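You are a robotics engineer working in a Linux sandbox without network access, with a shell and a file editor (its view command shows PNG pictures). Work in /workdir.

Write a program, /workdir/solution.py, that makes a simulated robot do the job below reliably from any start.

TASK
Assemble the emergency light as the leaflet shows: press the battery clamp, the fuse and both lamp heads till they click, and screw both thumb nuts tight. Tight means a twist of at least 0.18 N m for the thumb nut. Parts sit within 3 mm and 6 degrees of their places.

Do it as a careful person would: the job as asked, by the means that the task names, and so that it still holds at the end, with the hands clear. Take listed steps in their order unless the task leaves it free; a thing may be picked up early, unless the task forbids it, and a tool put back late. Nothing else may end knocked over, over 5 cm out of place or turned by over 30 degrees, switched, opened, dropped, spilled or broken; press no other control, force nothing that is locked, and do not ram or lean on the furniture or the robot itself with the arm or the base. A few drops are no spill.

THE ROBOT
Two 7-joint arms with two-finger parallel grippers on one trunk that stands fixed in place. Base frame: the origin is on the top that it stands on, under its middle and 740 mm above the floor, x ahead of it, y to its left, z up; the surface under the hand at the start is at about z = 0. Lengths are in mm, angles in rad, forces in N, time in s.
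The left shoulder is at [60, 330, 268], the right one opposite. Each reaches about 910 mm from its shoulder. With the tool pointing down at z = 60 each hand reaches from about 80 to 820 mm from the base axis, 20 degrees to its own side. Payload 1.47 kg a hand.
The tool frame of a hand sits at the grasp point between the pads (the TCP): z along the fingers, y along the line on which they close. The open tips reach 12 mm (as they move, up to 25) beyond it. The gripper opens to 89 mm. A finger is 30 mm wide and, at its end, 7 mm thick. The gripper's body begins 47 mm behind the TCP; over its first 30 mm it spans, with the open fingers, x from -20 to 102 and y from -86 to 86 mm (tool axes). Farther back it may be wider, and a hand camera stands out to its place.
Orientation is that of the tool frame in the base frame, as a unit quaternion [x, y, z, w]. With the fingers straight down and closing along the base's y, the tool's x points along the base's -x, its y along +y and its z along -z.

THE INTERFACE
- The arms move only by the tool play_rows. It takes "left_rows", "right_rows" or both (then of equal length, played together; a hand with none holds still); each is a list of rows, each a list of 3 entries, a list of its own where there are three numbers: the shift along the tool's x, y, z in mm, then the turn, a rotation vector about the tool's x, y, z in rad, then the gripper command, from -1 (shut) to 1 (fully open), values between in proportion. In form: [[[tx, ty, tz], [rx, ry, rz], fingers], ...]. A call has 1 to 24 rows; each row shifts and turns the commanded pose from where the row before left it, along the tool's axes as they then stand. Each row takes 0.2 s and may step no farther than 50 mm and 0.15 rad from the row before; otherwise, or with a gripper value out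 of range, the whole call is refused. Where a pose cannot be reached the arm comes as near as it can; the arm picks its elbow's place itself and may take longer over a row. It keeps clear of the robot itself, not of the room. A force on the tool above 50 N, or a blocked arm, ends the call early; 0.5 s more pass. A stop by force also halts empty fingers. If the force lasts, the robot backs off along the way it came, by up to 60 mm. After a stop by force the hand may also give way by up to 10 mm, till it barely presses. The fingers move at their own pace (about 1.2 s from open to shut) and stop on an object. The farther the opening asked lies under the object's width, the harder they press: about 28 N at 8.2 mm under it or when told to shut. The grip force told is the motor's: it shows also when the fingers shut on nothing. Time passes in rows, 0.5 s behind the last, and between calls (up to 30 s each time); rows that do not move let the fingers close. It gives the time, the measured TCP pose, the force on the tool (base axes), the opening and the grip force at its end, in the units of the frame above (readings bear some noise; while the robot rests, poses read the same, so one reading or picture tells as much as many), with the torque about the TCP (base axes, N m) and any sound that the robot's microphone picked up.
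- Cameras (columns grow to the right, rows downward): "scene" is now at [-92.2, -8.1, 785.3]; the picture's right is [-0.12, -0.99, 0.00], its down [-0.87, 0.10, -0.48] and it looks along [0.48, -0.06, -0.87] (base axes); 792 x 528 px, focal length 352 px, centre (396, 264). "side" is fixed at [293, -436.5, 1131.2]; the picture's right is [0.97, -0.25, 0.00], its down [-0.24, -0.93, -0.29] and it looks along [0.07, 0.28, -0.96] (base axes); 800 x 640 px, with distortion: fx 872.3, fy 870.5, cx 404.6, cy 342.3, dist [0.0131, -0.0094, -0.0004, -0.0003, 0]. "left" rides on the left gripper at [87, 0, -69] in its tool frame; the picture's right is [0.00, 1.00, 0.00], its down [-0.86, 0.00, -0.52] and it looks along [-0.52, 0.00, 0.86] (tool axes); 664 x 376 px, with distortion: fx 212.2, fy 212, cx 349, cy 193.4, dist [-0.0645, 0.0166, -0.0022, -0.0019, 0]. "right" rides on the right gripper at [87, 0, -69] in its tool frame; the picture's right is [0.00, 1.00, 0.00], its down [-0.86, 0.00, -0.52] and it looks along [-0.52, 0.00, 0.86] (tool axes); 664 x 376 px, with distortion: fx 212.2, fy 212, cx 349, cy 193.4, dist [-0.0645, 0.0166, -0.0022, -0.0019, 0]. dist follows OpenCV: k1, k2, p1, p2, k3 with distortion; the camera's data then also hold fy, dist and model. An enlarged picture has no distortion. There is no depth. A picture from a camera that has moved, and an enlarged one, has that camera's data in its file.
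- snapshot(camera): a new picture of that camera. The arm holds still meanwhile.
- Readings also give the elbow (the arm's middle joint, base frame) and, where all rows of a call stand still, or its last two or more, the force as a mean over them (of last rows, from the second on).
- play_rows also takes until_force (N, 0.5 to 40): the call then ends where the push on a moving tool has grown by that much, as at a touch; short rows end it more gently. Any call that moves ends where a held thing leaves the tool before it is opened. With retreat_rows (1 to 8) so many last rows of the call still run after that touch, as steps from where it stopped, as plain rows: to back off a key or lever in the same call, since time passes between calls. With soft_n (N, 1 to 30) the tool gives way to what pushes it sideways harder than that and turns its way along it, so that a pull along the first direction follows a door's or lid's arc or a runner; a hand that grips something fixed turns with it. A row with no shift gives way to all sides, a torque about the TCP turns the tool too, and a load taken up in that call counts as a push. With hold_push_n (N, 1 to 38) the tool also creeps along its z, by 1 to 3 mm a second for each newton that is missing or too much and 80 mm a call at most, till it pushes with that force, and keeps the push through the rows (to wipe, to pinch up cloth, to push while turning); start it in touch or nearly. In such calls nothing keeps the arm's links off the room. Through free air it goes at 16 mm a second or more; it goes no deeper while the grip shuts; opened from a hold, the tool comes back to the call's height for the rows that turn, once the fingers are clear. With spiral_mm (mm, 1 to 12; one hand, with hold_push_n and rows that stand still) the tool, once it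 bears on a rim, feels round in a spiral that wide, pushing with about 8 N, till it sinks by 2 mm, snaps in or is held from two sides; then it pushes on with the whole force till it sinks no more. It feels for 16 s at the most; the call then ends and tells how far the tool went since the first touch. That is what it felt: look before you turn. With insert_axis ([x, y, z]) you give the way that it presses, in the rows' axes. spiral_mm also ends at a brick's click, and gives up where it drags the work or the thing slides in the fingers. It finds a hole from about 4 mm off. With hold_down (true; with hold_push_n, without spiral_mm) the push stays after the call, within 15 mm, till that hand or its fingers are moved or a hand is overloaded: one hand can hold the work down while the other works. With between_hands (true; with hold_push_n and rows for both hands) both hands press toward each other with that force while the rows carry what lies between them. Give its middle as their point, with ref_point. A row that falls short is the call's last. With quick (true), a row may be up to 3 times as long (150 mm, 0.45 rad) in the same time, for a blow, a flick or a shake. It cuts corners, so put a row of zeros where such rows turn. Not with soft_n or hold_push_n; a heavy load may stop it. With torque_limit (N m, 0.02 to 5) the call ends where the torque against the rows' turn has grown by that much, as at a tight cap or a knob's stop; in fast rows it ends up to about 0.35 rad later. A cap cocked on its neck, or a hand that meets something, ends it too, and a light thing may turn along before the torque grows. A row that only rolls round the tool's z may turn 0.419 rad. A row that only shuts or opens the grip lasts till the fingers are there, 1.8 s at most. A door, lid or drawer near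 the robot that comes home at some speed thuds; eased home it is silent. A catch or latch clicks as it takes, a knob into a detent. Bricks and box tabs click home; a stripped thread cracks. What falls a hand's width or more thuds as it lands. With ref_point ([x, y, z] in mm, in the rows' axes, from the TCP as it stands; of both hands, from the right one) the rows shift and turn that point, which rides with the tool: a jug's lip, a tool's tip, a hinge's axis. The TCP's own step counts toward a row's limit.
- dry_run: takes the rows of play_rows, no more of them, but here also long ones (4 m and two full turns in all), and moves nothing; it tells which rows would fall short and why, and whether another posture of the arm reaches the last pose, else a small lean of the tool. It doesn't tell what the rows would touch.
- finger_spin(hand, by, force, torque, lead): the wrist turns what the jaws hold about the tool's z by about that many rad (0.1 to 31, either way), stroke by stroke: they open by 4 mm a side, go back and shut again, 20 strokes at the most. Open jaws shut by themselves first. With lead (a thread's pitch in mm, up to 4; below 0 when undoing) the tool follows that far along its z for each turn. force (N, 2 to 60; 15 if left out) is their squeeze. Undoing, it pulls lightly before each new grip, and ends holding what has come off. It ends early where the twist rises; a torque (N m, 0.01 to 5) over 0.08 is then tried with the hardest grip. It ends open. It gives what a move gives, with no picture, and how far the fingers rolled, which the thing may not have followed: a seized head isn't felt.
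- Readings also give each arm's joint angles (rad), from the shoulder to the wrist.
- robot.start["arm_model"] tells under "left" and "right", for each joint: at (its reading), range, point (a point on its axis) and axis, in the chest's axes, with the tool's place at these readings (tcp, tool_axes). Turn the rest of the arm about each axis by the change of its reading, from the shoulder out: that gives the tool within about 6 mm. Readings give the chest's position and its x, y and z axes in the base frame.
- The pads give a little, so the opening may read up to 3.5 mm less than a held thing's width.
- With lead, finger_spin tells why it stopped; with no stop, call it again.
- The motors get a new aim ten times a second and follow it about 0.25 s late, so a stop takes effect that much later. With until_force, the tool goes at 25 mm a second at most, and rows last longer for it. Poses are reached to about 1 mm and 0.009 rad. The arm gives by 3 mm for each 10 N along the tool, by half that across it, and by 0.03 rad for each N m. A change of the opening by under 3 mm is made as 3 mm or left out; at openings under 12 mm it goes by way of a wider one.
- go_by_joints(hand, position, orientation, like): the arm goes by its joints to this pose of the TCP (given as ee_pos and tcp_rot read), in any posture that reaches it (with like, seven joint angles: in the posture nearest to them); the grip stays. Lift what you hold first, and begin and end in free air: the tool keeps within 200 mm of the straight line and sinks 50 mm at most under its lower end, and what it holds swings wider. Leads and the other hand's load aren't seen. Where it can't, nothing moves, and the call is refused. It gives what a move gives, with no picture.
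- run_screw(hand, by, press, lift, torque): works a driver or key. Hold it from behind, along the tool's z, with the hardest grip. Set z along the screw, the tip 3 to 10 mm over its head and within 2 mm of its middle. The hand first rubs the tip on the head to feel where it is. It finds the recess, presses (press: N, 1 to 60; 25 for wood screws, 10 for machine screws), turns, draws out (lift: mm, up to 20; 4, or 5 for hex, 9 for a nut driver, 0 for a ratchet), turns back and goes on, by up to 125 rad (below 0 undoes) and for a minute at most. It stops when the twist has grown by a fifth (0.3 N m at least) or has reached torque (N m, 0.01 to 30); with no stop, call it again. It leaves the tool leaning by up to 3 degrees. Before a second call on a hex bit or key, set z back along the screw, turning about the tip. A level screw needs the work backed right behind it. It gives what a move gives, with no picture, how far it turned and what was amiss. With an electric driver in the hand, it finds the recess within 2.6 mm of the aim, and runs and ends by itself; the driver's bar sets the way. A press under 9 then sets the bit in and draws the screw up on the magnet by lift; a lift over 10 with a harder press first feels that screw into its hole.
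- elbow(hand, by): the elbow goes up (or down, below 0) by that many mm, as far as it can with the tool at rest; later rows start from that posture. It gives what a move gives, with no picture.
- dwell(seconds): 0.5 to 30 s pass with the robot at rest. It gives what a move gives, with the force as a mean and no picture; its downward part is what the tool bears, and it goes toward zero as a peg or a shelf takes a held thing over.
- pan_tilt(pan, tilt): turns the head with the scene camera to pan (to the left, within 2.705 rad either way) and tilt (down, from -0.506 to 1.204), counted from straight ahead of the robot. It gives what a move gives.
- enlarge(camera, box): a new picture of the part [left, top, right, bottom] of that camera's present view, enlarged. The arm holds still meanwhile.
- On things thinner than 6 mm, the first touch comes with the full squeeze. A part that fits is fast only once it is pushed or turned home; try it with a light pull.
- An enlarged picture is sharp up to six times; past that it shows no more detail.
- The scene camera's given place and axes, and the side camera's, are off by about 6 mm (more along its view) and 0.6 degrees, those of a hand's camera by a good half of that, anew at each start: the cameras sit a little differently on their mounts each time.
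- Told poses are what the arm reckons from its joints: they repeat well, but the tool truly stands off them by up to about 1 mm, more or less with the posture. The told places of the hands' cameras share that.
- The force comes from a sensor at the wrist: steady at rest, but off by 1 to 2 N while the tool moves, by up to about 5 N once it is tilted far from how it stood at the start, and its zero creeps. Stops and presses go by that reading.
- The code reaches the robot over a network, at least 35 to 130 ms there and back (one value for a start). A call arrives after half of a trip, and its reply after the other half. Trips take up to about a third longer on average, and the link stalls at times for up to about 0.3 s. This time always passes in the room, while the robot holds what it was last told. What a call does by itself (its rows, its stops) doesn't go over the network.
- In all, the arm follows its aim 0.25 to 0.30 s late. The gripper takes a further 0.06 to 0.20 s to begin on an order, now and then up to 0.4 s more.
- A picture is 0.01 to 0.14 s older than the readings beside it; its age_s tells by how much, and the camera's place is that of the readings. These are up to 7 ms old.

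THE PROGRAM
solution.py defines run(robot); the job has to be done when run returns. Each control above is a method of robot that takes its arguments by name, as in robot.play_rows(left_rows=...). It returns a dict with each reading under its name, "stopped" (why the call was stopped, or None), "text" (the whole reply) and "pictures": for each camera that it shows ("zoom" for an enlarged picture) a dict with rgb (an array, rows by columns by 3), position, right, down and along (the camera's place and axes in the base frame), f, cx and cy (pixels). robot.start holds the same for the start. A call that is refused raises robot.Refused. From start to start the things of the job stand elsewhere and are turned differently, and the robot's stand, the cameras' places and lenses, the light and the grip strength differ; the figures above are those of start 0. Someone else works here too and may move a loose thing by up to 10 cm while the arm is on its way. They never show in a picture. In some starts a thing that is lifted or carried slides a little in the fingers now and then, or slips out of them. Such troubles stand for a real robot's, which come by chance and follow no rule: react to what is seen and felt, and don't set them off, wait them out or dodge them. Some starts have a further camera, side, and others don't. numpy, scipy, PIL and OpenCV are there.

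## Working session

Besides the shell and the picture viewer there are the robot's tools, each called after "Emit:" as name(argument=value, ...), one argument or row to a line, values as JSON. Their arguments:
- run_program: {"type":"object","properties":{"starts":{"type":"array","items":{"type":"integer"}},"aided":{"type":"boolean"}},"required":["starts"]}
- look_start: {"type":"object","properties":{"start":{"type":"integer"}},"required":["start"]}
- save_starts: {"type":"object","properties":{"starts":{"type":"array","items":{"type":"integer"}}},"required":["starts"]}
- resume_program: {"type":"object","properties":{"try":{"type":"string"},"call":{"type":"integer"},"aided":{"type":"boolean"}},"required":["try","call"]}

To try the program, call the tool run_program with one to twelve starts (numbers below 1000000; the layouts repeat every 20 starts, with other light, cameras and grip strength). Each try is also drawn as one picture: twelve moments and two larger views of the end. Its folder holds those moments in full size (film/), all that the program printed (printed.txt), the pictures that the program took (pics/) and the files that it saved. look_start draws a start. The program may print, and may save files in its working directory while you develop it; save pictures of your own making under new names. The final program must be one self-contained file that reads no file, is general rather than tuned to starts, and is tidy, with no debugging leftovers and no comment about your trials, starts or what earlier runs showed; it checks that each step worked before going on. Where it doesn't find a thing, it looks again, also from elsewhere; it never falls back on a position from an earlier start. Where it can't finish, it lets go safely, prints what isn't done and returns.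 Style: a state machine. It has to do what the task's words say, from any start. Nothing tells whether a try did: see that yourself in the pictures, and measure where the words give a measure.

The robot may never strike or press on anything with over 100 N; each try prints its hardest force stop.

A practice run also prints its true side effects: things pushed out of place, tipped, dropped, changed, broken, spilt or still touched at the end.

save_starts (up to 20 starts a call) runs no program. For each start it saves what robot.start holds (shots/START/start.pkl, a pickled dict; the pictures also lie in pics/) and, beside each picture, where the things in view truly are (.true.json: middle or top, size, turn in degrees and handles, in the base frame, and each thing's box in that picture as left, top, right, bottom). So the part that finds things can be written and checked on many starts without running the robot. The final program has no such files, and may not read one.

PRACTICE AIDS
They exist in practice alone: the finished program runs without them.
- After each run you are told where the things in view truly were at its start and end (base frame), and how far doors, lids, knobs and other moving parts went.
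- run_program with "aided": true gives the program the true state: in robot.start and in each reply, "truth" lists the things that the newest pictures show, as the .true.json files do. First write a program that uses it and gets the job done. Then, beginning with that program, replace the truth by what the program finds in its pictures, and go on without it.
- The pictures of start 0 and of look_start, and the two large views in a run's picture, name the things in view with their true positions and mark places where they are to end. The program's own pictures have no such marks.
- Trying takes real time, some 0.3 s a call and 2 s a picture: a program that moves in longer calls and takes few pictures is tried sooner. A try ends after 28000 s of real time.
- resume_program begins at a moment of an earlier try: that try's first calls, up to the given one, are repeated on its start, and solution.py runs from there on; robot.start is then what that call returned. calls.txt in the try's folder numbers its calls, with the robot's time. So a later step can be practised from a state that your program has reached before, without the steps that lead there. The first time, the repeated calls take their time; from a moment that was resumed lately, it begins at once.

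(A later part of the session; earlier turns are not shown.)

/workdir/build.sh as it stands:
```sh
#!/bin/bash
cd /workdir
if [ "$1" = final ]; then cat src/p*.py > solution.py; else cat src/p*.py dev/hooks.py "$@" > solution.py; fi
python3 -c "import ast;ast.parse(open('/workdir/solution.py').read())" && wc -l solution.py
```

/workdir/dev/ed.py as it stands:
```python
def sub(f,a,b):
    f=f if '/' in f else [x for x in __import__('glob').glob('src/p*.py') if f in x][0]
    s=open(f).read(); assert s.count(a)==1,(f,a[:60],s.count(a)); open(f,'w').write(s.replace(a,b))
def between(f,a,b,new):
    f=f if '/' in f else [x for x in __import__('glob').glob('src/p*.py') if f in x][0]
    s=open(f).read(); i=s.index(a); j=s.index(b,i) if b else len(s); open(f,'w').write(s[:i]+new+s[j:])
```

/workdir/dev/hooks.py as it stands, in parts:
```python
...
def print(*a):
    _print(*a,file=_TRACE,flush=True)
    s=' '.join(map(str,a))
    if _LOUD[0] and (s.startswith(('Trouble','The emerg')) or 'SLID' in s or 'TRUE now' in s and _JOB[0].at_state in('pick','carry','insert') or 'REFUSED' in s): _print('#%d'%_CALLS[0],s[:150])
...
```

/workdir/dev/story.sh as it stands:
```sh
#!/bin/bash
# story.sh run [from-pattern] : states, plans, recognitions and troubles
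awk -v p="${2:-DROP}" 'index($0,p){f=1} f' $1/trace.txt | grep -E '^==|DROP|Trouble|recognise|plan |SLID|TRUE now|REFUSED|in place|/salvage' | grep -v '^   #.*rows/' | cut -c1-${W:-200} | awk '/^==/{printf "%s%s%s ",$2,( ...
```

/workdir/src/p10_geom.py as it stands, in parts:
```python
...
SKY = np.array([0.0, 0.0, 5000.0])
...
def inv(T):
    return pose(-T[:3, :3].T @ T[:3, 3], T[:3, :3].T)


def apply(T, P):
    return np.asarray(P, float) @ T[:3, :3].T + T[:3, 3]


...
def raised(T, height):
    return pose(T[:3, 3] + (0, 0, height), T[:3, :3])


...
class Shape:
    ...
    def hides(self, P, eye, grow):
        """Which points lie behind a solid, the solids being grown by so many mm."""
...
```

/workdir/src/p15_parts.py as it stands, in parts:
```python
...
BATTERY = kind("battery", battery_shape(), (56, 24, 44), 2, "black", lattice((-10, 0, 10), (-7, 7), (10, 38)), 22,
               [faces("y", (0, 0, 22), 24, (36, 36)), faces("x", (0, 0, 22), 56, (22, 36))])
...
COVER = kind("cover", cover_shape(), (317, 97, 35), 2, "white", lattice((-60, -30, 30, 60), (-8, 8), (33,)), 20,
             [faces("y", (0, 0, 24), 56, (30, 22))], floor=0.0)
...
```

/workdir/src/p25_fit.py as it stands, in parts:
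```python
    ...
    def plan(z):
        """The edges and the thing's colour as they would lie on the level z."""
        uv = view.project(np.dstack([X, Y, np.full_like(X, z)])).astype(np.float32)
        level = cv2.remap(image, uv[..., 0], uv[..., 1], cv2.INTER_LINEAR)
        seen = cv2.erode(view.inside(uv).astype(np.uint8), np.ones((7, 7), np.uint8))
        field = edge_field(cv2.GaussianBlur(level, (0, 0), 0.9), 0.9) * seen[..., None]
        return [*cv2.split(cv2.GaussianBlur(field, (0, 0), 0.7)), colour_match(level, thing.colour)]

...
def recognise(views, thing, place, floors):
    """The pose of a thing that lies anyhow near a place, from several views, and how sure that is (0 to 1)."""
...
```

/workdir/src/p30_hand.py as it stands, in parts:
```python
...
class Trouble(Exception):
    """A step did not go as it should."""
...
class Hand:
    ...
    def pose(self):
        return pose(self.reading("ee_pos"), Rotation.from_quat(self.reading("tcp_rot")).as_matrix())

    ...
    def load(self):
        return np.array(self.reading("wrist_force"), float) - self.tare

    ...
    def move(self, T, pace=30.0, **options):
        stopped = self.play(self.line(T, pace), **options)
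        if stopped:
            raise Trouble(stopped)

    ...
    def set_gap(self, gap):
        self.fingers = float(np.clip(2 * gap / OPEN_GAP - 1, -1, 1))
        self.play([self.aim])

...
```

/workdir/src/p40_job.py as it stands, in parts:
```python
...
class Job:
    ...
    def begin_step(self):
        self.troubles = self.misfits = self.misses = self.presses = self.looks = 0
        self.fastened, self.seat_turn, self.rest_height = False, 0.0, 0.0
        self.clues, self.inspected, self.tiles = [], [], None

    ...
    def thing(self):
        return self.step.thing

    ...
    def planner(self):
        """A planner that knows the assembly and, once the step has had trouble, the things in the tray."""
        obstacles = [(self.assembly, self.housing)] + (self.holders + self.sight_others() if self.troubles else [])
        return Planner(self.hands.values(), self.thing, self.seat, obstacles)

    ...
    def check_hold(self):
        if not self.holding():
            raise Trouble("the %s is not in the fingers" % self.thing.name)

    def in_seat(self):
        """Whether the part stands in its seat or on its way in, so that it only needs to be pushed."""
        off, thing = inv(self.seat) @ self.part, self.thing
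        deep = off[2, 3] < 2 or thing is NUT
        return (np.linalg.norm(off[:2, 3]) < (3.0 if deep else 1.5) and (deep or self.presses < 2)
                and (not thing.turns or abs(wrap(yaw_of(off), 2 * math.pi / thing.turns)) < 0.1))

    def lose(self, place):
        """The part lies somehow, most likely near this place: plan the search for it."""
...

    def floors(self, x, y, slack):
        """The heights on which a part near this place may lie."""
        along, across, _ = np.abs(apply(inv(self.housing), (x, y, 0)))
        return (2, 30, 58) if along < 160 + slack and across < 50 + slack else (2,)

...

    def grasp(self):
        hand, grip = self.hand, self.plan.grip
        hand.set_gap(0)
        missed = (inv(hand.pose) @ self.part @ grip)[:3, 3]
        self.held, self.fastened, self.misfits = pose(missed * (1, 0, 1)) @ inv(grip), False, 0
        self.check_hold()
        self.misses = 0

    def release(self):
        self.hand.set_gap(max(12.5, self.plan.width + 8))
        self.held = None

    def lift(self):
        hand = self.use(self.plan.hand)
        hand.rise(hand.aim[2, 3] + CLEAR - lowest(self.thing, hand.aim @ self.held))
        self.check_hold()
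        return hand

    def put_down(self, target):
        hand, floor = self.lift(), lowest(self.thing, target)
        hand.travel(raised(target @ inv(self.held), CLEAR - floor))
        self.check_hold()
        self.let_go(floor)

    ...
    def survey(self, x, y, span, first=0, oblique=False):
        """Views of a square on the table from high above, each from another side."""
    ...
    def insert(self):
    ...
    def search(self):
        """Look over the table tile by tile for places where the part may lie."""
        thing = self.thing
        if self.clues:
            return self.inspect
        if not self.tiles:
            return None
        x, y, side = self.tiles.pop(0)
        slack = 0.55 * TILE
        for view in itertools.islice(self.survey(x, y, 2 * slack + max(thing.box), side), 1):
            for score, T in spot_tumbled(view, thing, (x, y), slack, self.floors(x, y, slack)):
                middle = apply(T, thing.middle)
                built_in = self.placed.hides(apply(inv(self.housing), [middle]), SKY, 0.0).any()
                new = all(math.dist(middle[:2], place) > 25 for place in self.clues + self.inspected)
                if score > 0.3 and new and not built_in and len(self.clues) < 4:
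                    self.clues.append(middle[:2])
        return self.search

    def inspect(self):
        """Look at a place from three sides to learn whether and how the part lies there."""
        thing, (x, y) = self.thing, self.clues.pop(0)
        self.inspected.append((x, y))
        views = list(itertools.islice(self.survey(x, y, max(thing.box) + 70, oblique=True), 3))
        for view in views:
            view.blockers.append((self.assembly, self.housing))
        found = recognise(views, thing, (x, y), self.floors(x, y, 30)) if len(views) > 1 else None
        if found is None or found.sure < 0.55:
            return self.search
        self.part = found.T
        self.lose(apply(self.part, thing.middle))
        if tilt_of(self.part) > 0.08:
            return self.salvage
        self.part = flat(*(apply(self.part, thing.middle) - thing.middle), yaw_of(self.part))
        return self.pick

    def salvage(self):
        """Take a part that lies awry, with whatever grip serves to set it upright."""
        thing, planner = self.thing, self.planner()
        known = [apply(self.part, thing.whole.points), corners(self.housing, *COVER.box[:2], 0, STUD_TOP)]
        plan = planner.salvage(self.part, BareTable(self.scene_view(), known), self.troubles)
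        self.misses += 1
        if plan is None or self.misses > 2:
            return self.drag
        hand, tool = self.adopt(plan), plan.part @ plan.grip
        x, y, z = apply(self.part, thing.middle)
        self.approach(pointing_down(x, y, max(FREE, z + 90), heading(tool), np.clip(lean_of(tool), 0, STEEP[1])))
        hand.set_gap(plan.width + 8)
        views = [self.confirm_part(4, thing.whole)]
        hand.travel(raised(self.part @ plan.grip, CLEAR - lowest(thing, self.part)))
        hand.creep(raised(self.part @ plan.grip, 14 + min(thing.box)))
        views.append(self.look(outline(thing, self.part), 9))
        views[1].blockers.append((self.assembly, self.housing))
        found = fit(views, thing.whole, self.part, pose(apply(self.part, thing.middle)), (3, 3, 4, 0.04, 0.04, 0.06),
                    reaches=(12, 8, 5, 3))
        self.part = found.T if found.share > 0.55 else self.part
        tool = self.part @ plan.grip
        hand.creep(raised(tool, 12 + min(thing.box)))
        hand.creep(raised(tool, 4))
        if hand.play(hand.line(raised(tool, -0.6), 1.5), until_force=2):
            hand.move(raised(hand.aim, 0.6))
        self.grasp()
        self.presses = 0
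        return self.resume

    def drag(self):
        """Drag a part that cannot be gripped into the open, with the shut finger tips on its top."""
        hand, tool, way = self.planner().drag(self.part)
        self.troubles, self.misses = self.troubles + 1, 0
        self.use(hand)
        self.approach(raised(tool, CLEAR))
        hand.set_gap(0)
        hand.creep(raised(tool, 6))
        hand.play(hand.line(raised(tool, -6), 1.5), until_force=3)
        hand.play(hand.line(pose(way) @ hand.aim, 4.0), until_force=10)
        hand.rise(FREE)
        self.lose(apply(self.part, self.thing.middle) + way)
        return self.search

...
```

```bash
cd /workdir && f=runs/016_start10/trace.txt; grep -E "^   #(67[6-9]|68[0-2]) " $f | cut -c1-150; echo; awk 'NR>=1330 && NR<=1490' $f | grep -E '^==|Trouble|recognise|plan |TRUE now|heard|finger_spin|fit/check' | cut -c1-170 | awk '/^==/{printf "%s%s ",$2,$NF;next}{print}'; echo; awk 'NR>=1435 && NR<=1458' $f | grep '^   #' | cut -c1-130
```

```text
   #676 t1251 r rows/salvage{'until_force': 2} p[519.2, -361.4, 32.3] F[0.8, -0.3, 1.9] gap 20.0/0.3 stopped in row 3 (right hand): TOUCH
   #677 t1252 r rows/move p[519.1, -361.4, 33.1] F[1.0, -0.1, 1.4] gap 20.0/0.1 
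   #678 t1258 r rows/set_gap p[519.1, -361.3, 33.1] F[0.5, -0.1, 1.4] gap 14.4/27.7 
   #679 t1260 r rows/move p[519.3, -361.2, 55.8] F[0.5, -0.2, -1.8] gap 15.2/27.9 
   #680 t1261 r rows/move p[519.4, -361.2, 138.2] F[0.7, -0.4, -2.1] gap 14.8/28.8 
   #681 t1266 r go_by_joints/put_down p[284.6, 63.8, 139.6] F[0.6, -0.8, 1.0] gap 0.0/22.6 heard: thud
   #682 t1266 r rows/travel p[285.3, 64.1, 139.6] F[0.4, -0.9, 1.0] gap 0.0/22.4 

carry#1056 insert#1063 screw#1081    #1083 t1976 l finger_spin/g{'by': 31, 'force': 15, 'torque': 0.27, 'lead': 1.0} p[511.3, 111.0, 88.4] F[-0.7, -0.3, 1.1] gap 38.5/0.1 fingers rolled: 20.944 | strokes:
   #1085 t2038 l finger_spin/g{'by': 31, 'force': 15, 'torque': 0.27, 'lead': 1.0} p[511.3, 110.8, 86.9] F[-0.5, -0.1, 1.2] gap 38.9/0.1 fingers rolled: 15.708 | strokes:
   #1087 t2062 l finger_spin/g{'by': 31, 'force': 15, 'torque': 0.27, 'lead': 1.0} p[511.1, 110.8, 86.6] F[-0.3, -0.5, 1.2] gap 38.5/0.0 fingers rolled: 1.1 | strokes: 3 
check#1087   TRUE now thumb nut [511.0, 112.0, 66.0] yaw 145.0 tilt 0
  fit/check d [0.16, 0.01, -0.27] r[-0.003, -0.003, -0.0] share 0.75 n266 d275
  fit/check d [0.17, 0.02, -0.27] r[-0.003, -0.003, -0.0] share 0.75 n266 d276
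  fit/check d [0.17, 0.04, -0.24] r[-0.002, -0.003, -0.0] share 0.75 n266 d277
  fit/check d [0.49, 0.14, 0.43] r[0.004, -0.004, -0.0] share 0.78 n266 d278
find#1092 pick#1098   plan right w 25 pick lean 0.00 head -1.6 put lean 0.00 head -1.7 up [0. 0. 1.] at [494. -52.  59.] seat tips [0.  0.  2.5]
Trouble in pick: the thumb nut is not where it was seen
back_off#1105 find#1108 find#1112 find#1116 search#1116 inspect#1116   recognise thumb nut 3 sure 0.71 [511.2, 111.2, 66.5] up [-0.0, 0.01, 1.0] tilt 1 true [([511.0, 112.0, 66.0], 0, 145.0)] d292 7.8s
pick#1127   plan left w 25 pick lean 0.00 head -1.6 put lean 0.00 head -1.7 up [0. 0. 1.] at [494. -52.  59.] seat tips [0.  0.  2.5]
carry#1142   TRUE now emergency light housing [482.0, -125.0, 66.0] yaw -100.0 tilt 12
  TRUE now backup battery [488.0, -85.0, 65.0] yaw -100.0 tilt 12
  TRUE now charger board [475.0, -163.0, 47.0] yaw -101.0 tilt 12
  TRUE now test plunger [481.0, -126.0, 71.0] yaw -116.0 tilt 12
  TRUE now light cover [481.0, -125.0, 70.0] yaw 80.0 tilt 12
  TRUE now battery clamp [488.0, -86.0, 75.0] yaw -100.0 tilt 12
  TRUE now blade fuse [459.0, -160.0, 48.0] yaw -101.0 tilt 12
  TRUE now lamp head [321.0, -286.0, 33.0] yaw -19.0 tilt 0
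  TRUE now lamp head [402.0, -310.0, 33.0] yaw -26.0 tilt 0
  TRUE now light parts tray [376.0, -378.0, 10.0] yaw -17.0 tilt 0
Trouble in carry: the housing is not where it was seen
back_off#1148 find_housing#1148    #1150 t2161 l go_by_joints/park p[520.0, 182.1, 259.0] F[0.6, 1.0, 0.8] gap 0.0/22.9 heard: thud | stopped (left hand): the held thing left the tool; the commanded pos
Trouble in find_housing: stopped (left hand): the held thing left the tool; the commanded pose is now the measured one
back_off#1150 find_housing#1152   TRUE now emergency light housing [511.0, 169.0, 37.0] yaw -121.0 tilt 0
  TRUE now backup battery [531.0, 203.0, 28.0] yaw -121.0 tilt 0
  TRUE now charger board [489.0, 134.0, 26.0] yaw -122.0 tilt 0
  TRUE now test plunger [511.0, 169.0, 42.0] yaw -135.0 tilt 0
  TRUE now light cover [510.0, 170.0, 42.0] yaw 59.0 tilt 0
  TRUE now battery clamp [531.0, 204.0, 38.0] yaw -121.0 tilt 0

   #1128 t2129 l go_by_joints/survey p[511.1, 21.5, 329.6] F[-0.6, -0.4, 1.0] gap 38.5/0.0 
   #1129 t2130 l rows/travel p[511.1, 21.6, 329.9] F[-0.5, -0.5, 1.0] gap 38.5/0.2 
   #1131 t2132 l go_by_joints/approach p[510.7, 111.3, 300.0] F[-0.7, -0.8, 1.1] gap 38.5/0.2 
   #1132 t2133 l rows/travel p[511.3, 111.1, 300.2] F[-0.3, -0.4, 1.0] gap 38.5/0.0 
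   #1133 t2139 l rows/move{'until_force': 5} p[511.3, 111.3, 185.6] F[-0.4, -0.5, 1.5] gap 38.5/0.0 
   #1134 t2142 l rows/move{'until_force': 5} p[510.9, 111.2, 132.1] F[-0.5, -0.2, 1.0] gap 38.5/0.0 
   #1135 t2142 l rows/set_gap p[511.1, 111.1, 132.4] F[-0.5, -0.2, 1.1] gap 38.5/0.1 
   #1137 t2144 l rows/move p[511.2, 112.1, 132.4] F[-0.7, -0.7, 1.1] gap 38.5/0.1 
   #1138 t2146 l rows/move{'until_force': 5} p[511.2, 112.1, 108.5] F[-0.4, -0.6, 1.0] gap 38.5/0.0 
   #1140 t2148 l rows/move p[511.3, 111.7, 105.1] F[-0.4, -0.2, 1.2] gap 38.5/0.2 
   #1141 t2150 l rows/move{'until_force': 5} p[511.2, 111.8, 86.8] F[-0.2, -0.4, 1.3] gap 38.5/0.1 
   #1142 t2151 l rows/set_gap p[511.3, 111.8, 86.8] F[0.0, -0.1, 1.1] gap 25.9/27.4 
   #1143 t2153 l rows/move p[510.5, 111.3, 110.8] F[-1.3, -2.2, -8.5] gap 25.9/27.8 
   #1144 t2154 l rows/move p[511.1, 112.3, 132.3] F[-0.5, -0.8, -8.9] gap 25.9/27.9 
   #1145 t2155 l go_by_joints/carry p[494.3, -51.2, 131.5] F[-1.1, 1.0, -8.1] gap 25.9/28.1 
   #1146 t2156 l rows/travel p[493.9, -51.8, 132.4] F[-0.5, 0.8, -8.1] gap 25.9/28.3 
```

```bash
cd /workdir && echo '### 17'; W=150 N=16 dev/story.sh runs/016_start17 "DROP test plunger"; grep -n "TRUE now emergency light housing" runs/016_start17/trace.txt | head -4;  echo '### 14'; W=150 N=12 dev/story.sh runs/016_start14 "DROP fuse"
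```

```text
### 17
DROP test plunger seat [498.  85.  67.]
Trouble in carry: dropped
back_off#1170 search#1175 inspect#1175   TRUE now test plunger [464.0, 104.0, 12.0] yaw -177.0 tilt 90
  recognise test plunger 3 sure 0.42 [481.8, 35.7, 23.1] up [0.05, 0.7, 0.71] tilt 44 true [] d274 5.8s
search#1184 search#1187 inspect#1187   recognise test plunger 3 sure 0.73 [462.4, 104.1, 11.8] up [-0.07, 1.0, 0.04] tilt 88 true [([464.0, 104.0, 12.0], 90, -177.0)] d276 5.5s
salvage#1198 drag#1204 search#1219 inspect#1219   TRUE now emergency light housing [502.0, 86.0, 37.0] yaw -90.0 tilt 0
  TRUE now backup battery [502.0, 126.0, 28.0] yaw 90.0 tilt 0
  TRUE now test plunger [474.0, 105.0, 12.0] yaw -179.0 tilt 90
  TRUE now battery clamp [502.0, 126.0, 38.0] yaw -90.0 tilt 0
  recognise test plunger 3 sure 0.79 [472.4, 105.4, 10.6] up [-0.0, 1.0, 0.01] tilt 90 true [([474.0, 105.0, 12.0], 90, -179.0)] d281 4.8s
salvage#1230 drag#1236 Trouble in drag: the fingers cannot get at the test plunger
back_off#1239 search#1239 inspect#1239   recognise test plunger 3 sure 0.66 [472.5, 105.5, 10.7] up [-0.15, -0.99, 0.01] tilt 90 true [([474.0, 105.0, 12.0], 90, -179.0)] d286 7.9s
salvage#1248 drag#1254 Trouble in drag: the fingers cannot get at the test plunger
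back_off#1257 search#1257 inspect#1257   recognise test plunger 3 sure 0.59 [472.6, 105.6, 10.5] up [-0.12, -0.99, 0.0] tilt 90 true [([474.0, 105.0, 12.0], 90, -179.0)] d291 7.7s
salvage#1266 drag#1272 Trouble in drag: the fingers cannot get at the test plunger
back_off#1275 search#1275 inspect#1275   recognise test plunger 3 sure 0.59 [472.5, 105.7, 10.6] up [-0.08, -1.0, 0.02] tilt 89 true [([474.0, 105.0, 12.0], 90, -179.0)] d296 7.1s
1480:  TRUE now emergency light housing [502.0, 86.0, 37.0] yaw -90.0 tilt 0
1611:  TRUE now emergency light housing [474.0, 86.0, 37.0] yaw -88.0 tilt 0
1652:  TRUE now emergency light housing [462.0, 86.0, 37.0] yaw -85.0 tilt 0
1693:  TRUE now emergency light housing [437.0, 85.0, 37.0] yaw -83.0 tilt 0
### 14
DROP fuse travel [ 364. -178.  105.]
Trouble in carry: dropped
back_off#286 search#290 inspect#290   TRUE now blade fuse [281.0, -275.0, 7.0] yaw 139.0 tilt 90
  recognise fuse 3 sure 0.25 [289.1, -257.9, 38.0] up [-0.56, -0.71, 0.43] tilt 65 true [([281.0, -275.0, 7.0], 90, 139.0)] d089 13.9s
search#299 search#302 inspect#302   recognise fuse 3 sure 0.54 [280.4, -277.6, 7.9] up [0.01, -0.99, 0.15] tilt 81 true [([281.0, -275.0, 7.0], 90, 139.0)] d091 13.9s
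search#311 inspect#311   recognise fuse 3 sure 0.00 [234.8, -154.1, -3.3] up [-0.19, 0.14, 0.97] tilt 14 true [] d092 14.9s
search#320 inspect#320   recognise fuse 3 sure 0.00 [306.1, -129.2, 3.8] up [-0.39, -0.0, 0.92] tilt 23 true [] d093 15.8s
search#329 inspect#329   recognise fuse 3 sure 0.00 [342.0, -125.2, 5.3] up [0.51, -0.0, 0.86] tilt 31 true [] d094 14.4s
search#338 search#341 inspect#341   recognise fuse 3 sure 0.17 [252.9, -313.7, 11.5] up [0.66, 0.0, -0.75] tilt 138 true [([281.0, -275.0, 7.0], 90, 139.0)] d096 12.4s
search#350 inspect#350   recognise fuse 3 sure 0.11 [257.4, -361.4, 12.7] up [-0.55, 0.06, 0.83] tilt 34 true [] d097 16.1s
search#359 search#362 inspect#362   recognise fuse 3 sure 0.00 [234.2, -161.4, 2.5] up [-0.02, -0.05, 1.0] tilt 3 true [] d099 12.3s
search#371 search#374 inspect#374   recognise fuse 3 sure 0.00 [361.5, -123.4, 1.6] up [-0.51, 0.01, 0.86] tilt 31 true [] d101 9.0s
```

```bash
cd /workdir && python3 - <<'EOF'
import re,glob,collections,numpy as np
W=collections.defaultdict(list); G=collections.defaultdict(list)
for f in glob.glob('runs/01[256]_start*/trace.txt'):
    L=open(f).read().split('\n')
    for i,l in enumerate(L):
        m=re.match(r'== carry (.*) #',l)
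        if m and 'set_gap' in L[i-1] and 'rows/move' in L[i+1] and 'rows/move' in L[i+2]:
            F=lambda s: float(re.search(r'F\[.*?, .*?, (.*?)\]',s).group(1))
            W[m.group(1)].append(F(L[i-1])-F(L[i+1])); G[m.group(1)].append(float(re.search(r'gap (.*?)/',L[i+1]).group(1)))
for k,v in W.items(): print(k,len(v),np.percentile(v,[0,10,50,90,100]).round(1),'gap',np.percentile(G[k],[0,50,100]).round(1))
EOF
```

```text
battery 18 [1.4 1.6 1.9 2.4 2.7] gap [23.9 24.  24.2]
battery clamp 15 [-0.2  0.2  0.4  0.7  0.8] gap [32.6 32.8 32.9]
charger board 16 [0.7 0.8 1.  1.4 1.6] gap [20.7 20.8 20.9]
fuse 14 [-0.4 -0.1  0.2  0.5  2.9] gap [ 5.1  5.2 18.8]
test plunger 14 [0.  0.1 0.4 0.6 0.7] gap [11.5 11.9 12.1]
cover 12 [1.2 1.5 2.2 2.9 3.2] gap [55.9 56.  56.2]
thumb nut 26 [-0.3  0.2  0.6  5.2 10.9] gap [25.5 25.9 26. ]
lamp head 20 [0.6 0.7 1.  3.2 3.9] gap [50.8 51.6 51.7]
```

```bash
cd /workdir && grep -n "def weigh\|self.drags" src/p40_job.py | head -3; python3 - <<'EOF'
import sys; sys.path.insert(0,'dev')
from ed import *
sub('job','self.troubles = self.misfits = self.misses = self.presses = self.looks = 0','self.troubles = self.misfits = self.misses = self.drags = self.presses = self.looks = 0')
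between('job','    def grasp(self):','    def release(self):','''    def grasp(self):
        hand, grip = self.hand, self.plan.grip
        unladen = hand.load[2]
        hand.set_gap(0)
        if hand.gap > self.plan.width + 2:
            raise Trouble("the fingers shut on more than the %s" % self.thing.name)
        missed = (inv(hand.pose) @ self.part @ grip)[:3, 3]
        self.held, self.fastened, self.misfits = pose(missed * (1, 0, 1)) @ inv(grip), False, 0
        self.check_hold()
        if self.troubles and not self.in_seat():
            self.weigh(unladen)
        self.misses = 0

    def weigh(self, unladen):
        """Lift the part a little and feel that nothing else comes up with it."""
        hand, low = self.hand, self.hand.aim
        hand.move(raised(low, 18), 6.0)
        if unladen - hand.load[2] > (4.5 if self.thing in (BATTERY, COVER) else 2.6):
            hand.move(low, 4.0)
            self.release()
            raise Trouble("something else comes up with the %s" % self.thing.name)

''')
sub('job','''    def floors(self, x, y, slack):''','''    def built_in(self, T):
        """Whether a part seen at T is one of those that are in place already."""
        return self.placed.hides(apply(inv(self.housing) @ T, [self.thing.middle]), SKY, 0.0).any()

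    def floors(self, x, y, slack):''')
sub('job','''                built_in = self.placed.hides(apply(inv(self.housing), [middle]), SKY, 0.0).any()
''','')
sub('job','not built_in and len(self.clues) < 4','not self.built_in(T) and len(self.clues) < 4')
between('job','''        self.inspected.append((x, y))''','''        self.part = found.T
        self.lose(''','''        visits = sum(math.dist((x, y), place) < 25 for place in self.inspected)
        self.inspected.append((x, y))
        views = list(itertools.islice(self.survey(x, y, max(thing.box) + 70, visits, oblique=True), 3))
        for view in views:
            view.blockers.append((self.assembly, self.housing))
        found = recognise(views, thing, (x, y), self.floors(x, y, 30)) if len(views) > 1 else None
        if found is None or self.built_in(found.T):
            return self.search
        if found.sure < 0.55:
            if found.sure > 0.43 and visits < 2:
                self.clues.insert(0, apply(found.T, thing.middle)[:2])
            return self.search
''')
sub('job','''        if plan is None or self.misses > 2:
            return self.drag
''','''        if (plan is None or self.misses > 2) and self.drags < 2:
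            return self.drag
        if plan is None:
            raise Trouble("no grip suits the %s as it lies" % thing.name)
''')
sub('job','''        hand, tool, way = self.planner().drag(self.part)
        self.troubles, self.misses = self.troubles + 1, 0
''','''        self.drags, self.misses = self.drags + 1, 0
        hand, tool, way = self.planner().drag(self.part)
''')
sub('job','4.0), until_force=10)','4.0), until_force=4)')
EOF
./build.sh dev/dropexp.py; sed -n '/def inspect/,/def salvage/p' src/p40_job.py
```

```text
2006 solution.py
    def inspect(self):
        """Look at a place from three sides to learn whether and how the part lies there."""
        thing, (x, y) = self.thing, self.clues.pop(0)
        visits = sum(math.dist((x, y), place) < 25 for place in self.inspected)
        self.inspected.append((x, y))
        views = list(itertools.islice(self.survey(x, y, max(thing.box) + 70, visits, oblique=True), 3))
        for view in views:
            view.blockers.append((self.assembly, self.housing))
        found = recognise(views, thing, (x, y), self.floors(x, y, 30)) if len(views) > 1 else None
        if found is None or self.built_in(found.T):
            return self.search
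        if found.sure < 0.55:
            if found.sure > 0.43 and visits < 2:
                self.clues.insert(0, apply(found.T, thing.middle)[:2])
            return self.search
        self.part = found.T
        self.lose(apply(self.part, thing.middle))
        if tilt_of(self.part) > 0.08:
            return self.salvage
        self.part = flat(*(apply(self.part, thing.middle) - thing.middle), yaw_of(self.part))
        return self.pick

    def salvage(self):
```

```bash
cd /workdir && ./build.sh && df -h /workdir | tail -1 && du -sh runs
```

```text
1967 solution.py
/dev/vda        252G  5.5G   76G   7% /
4.0G	runs
```

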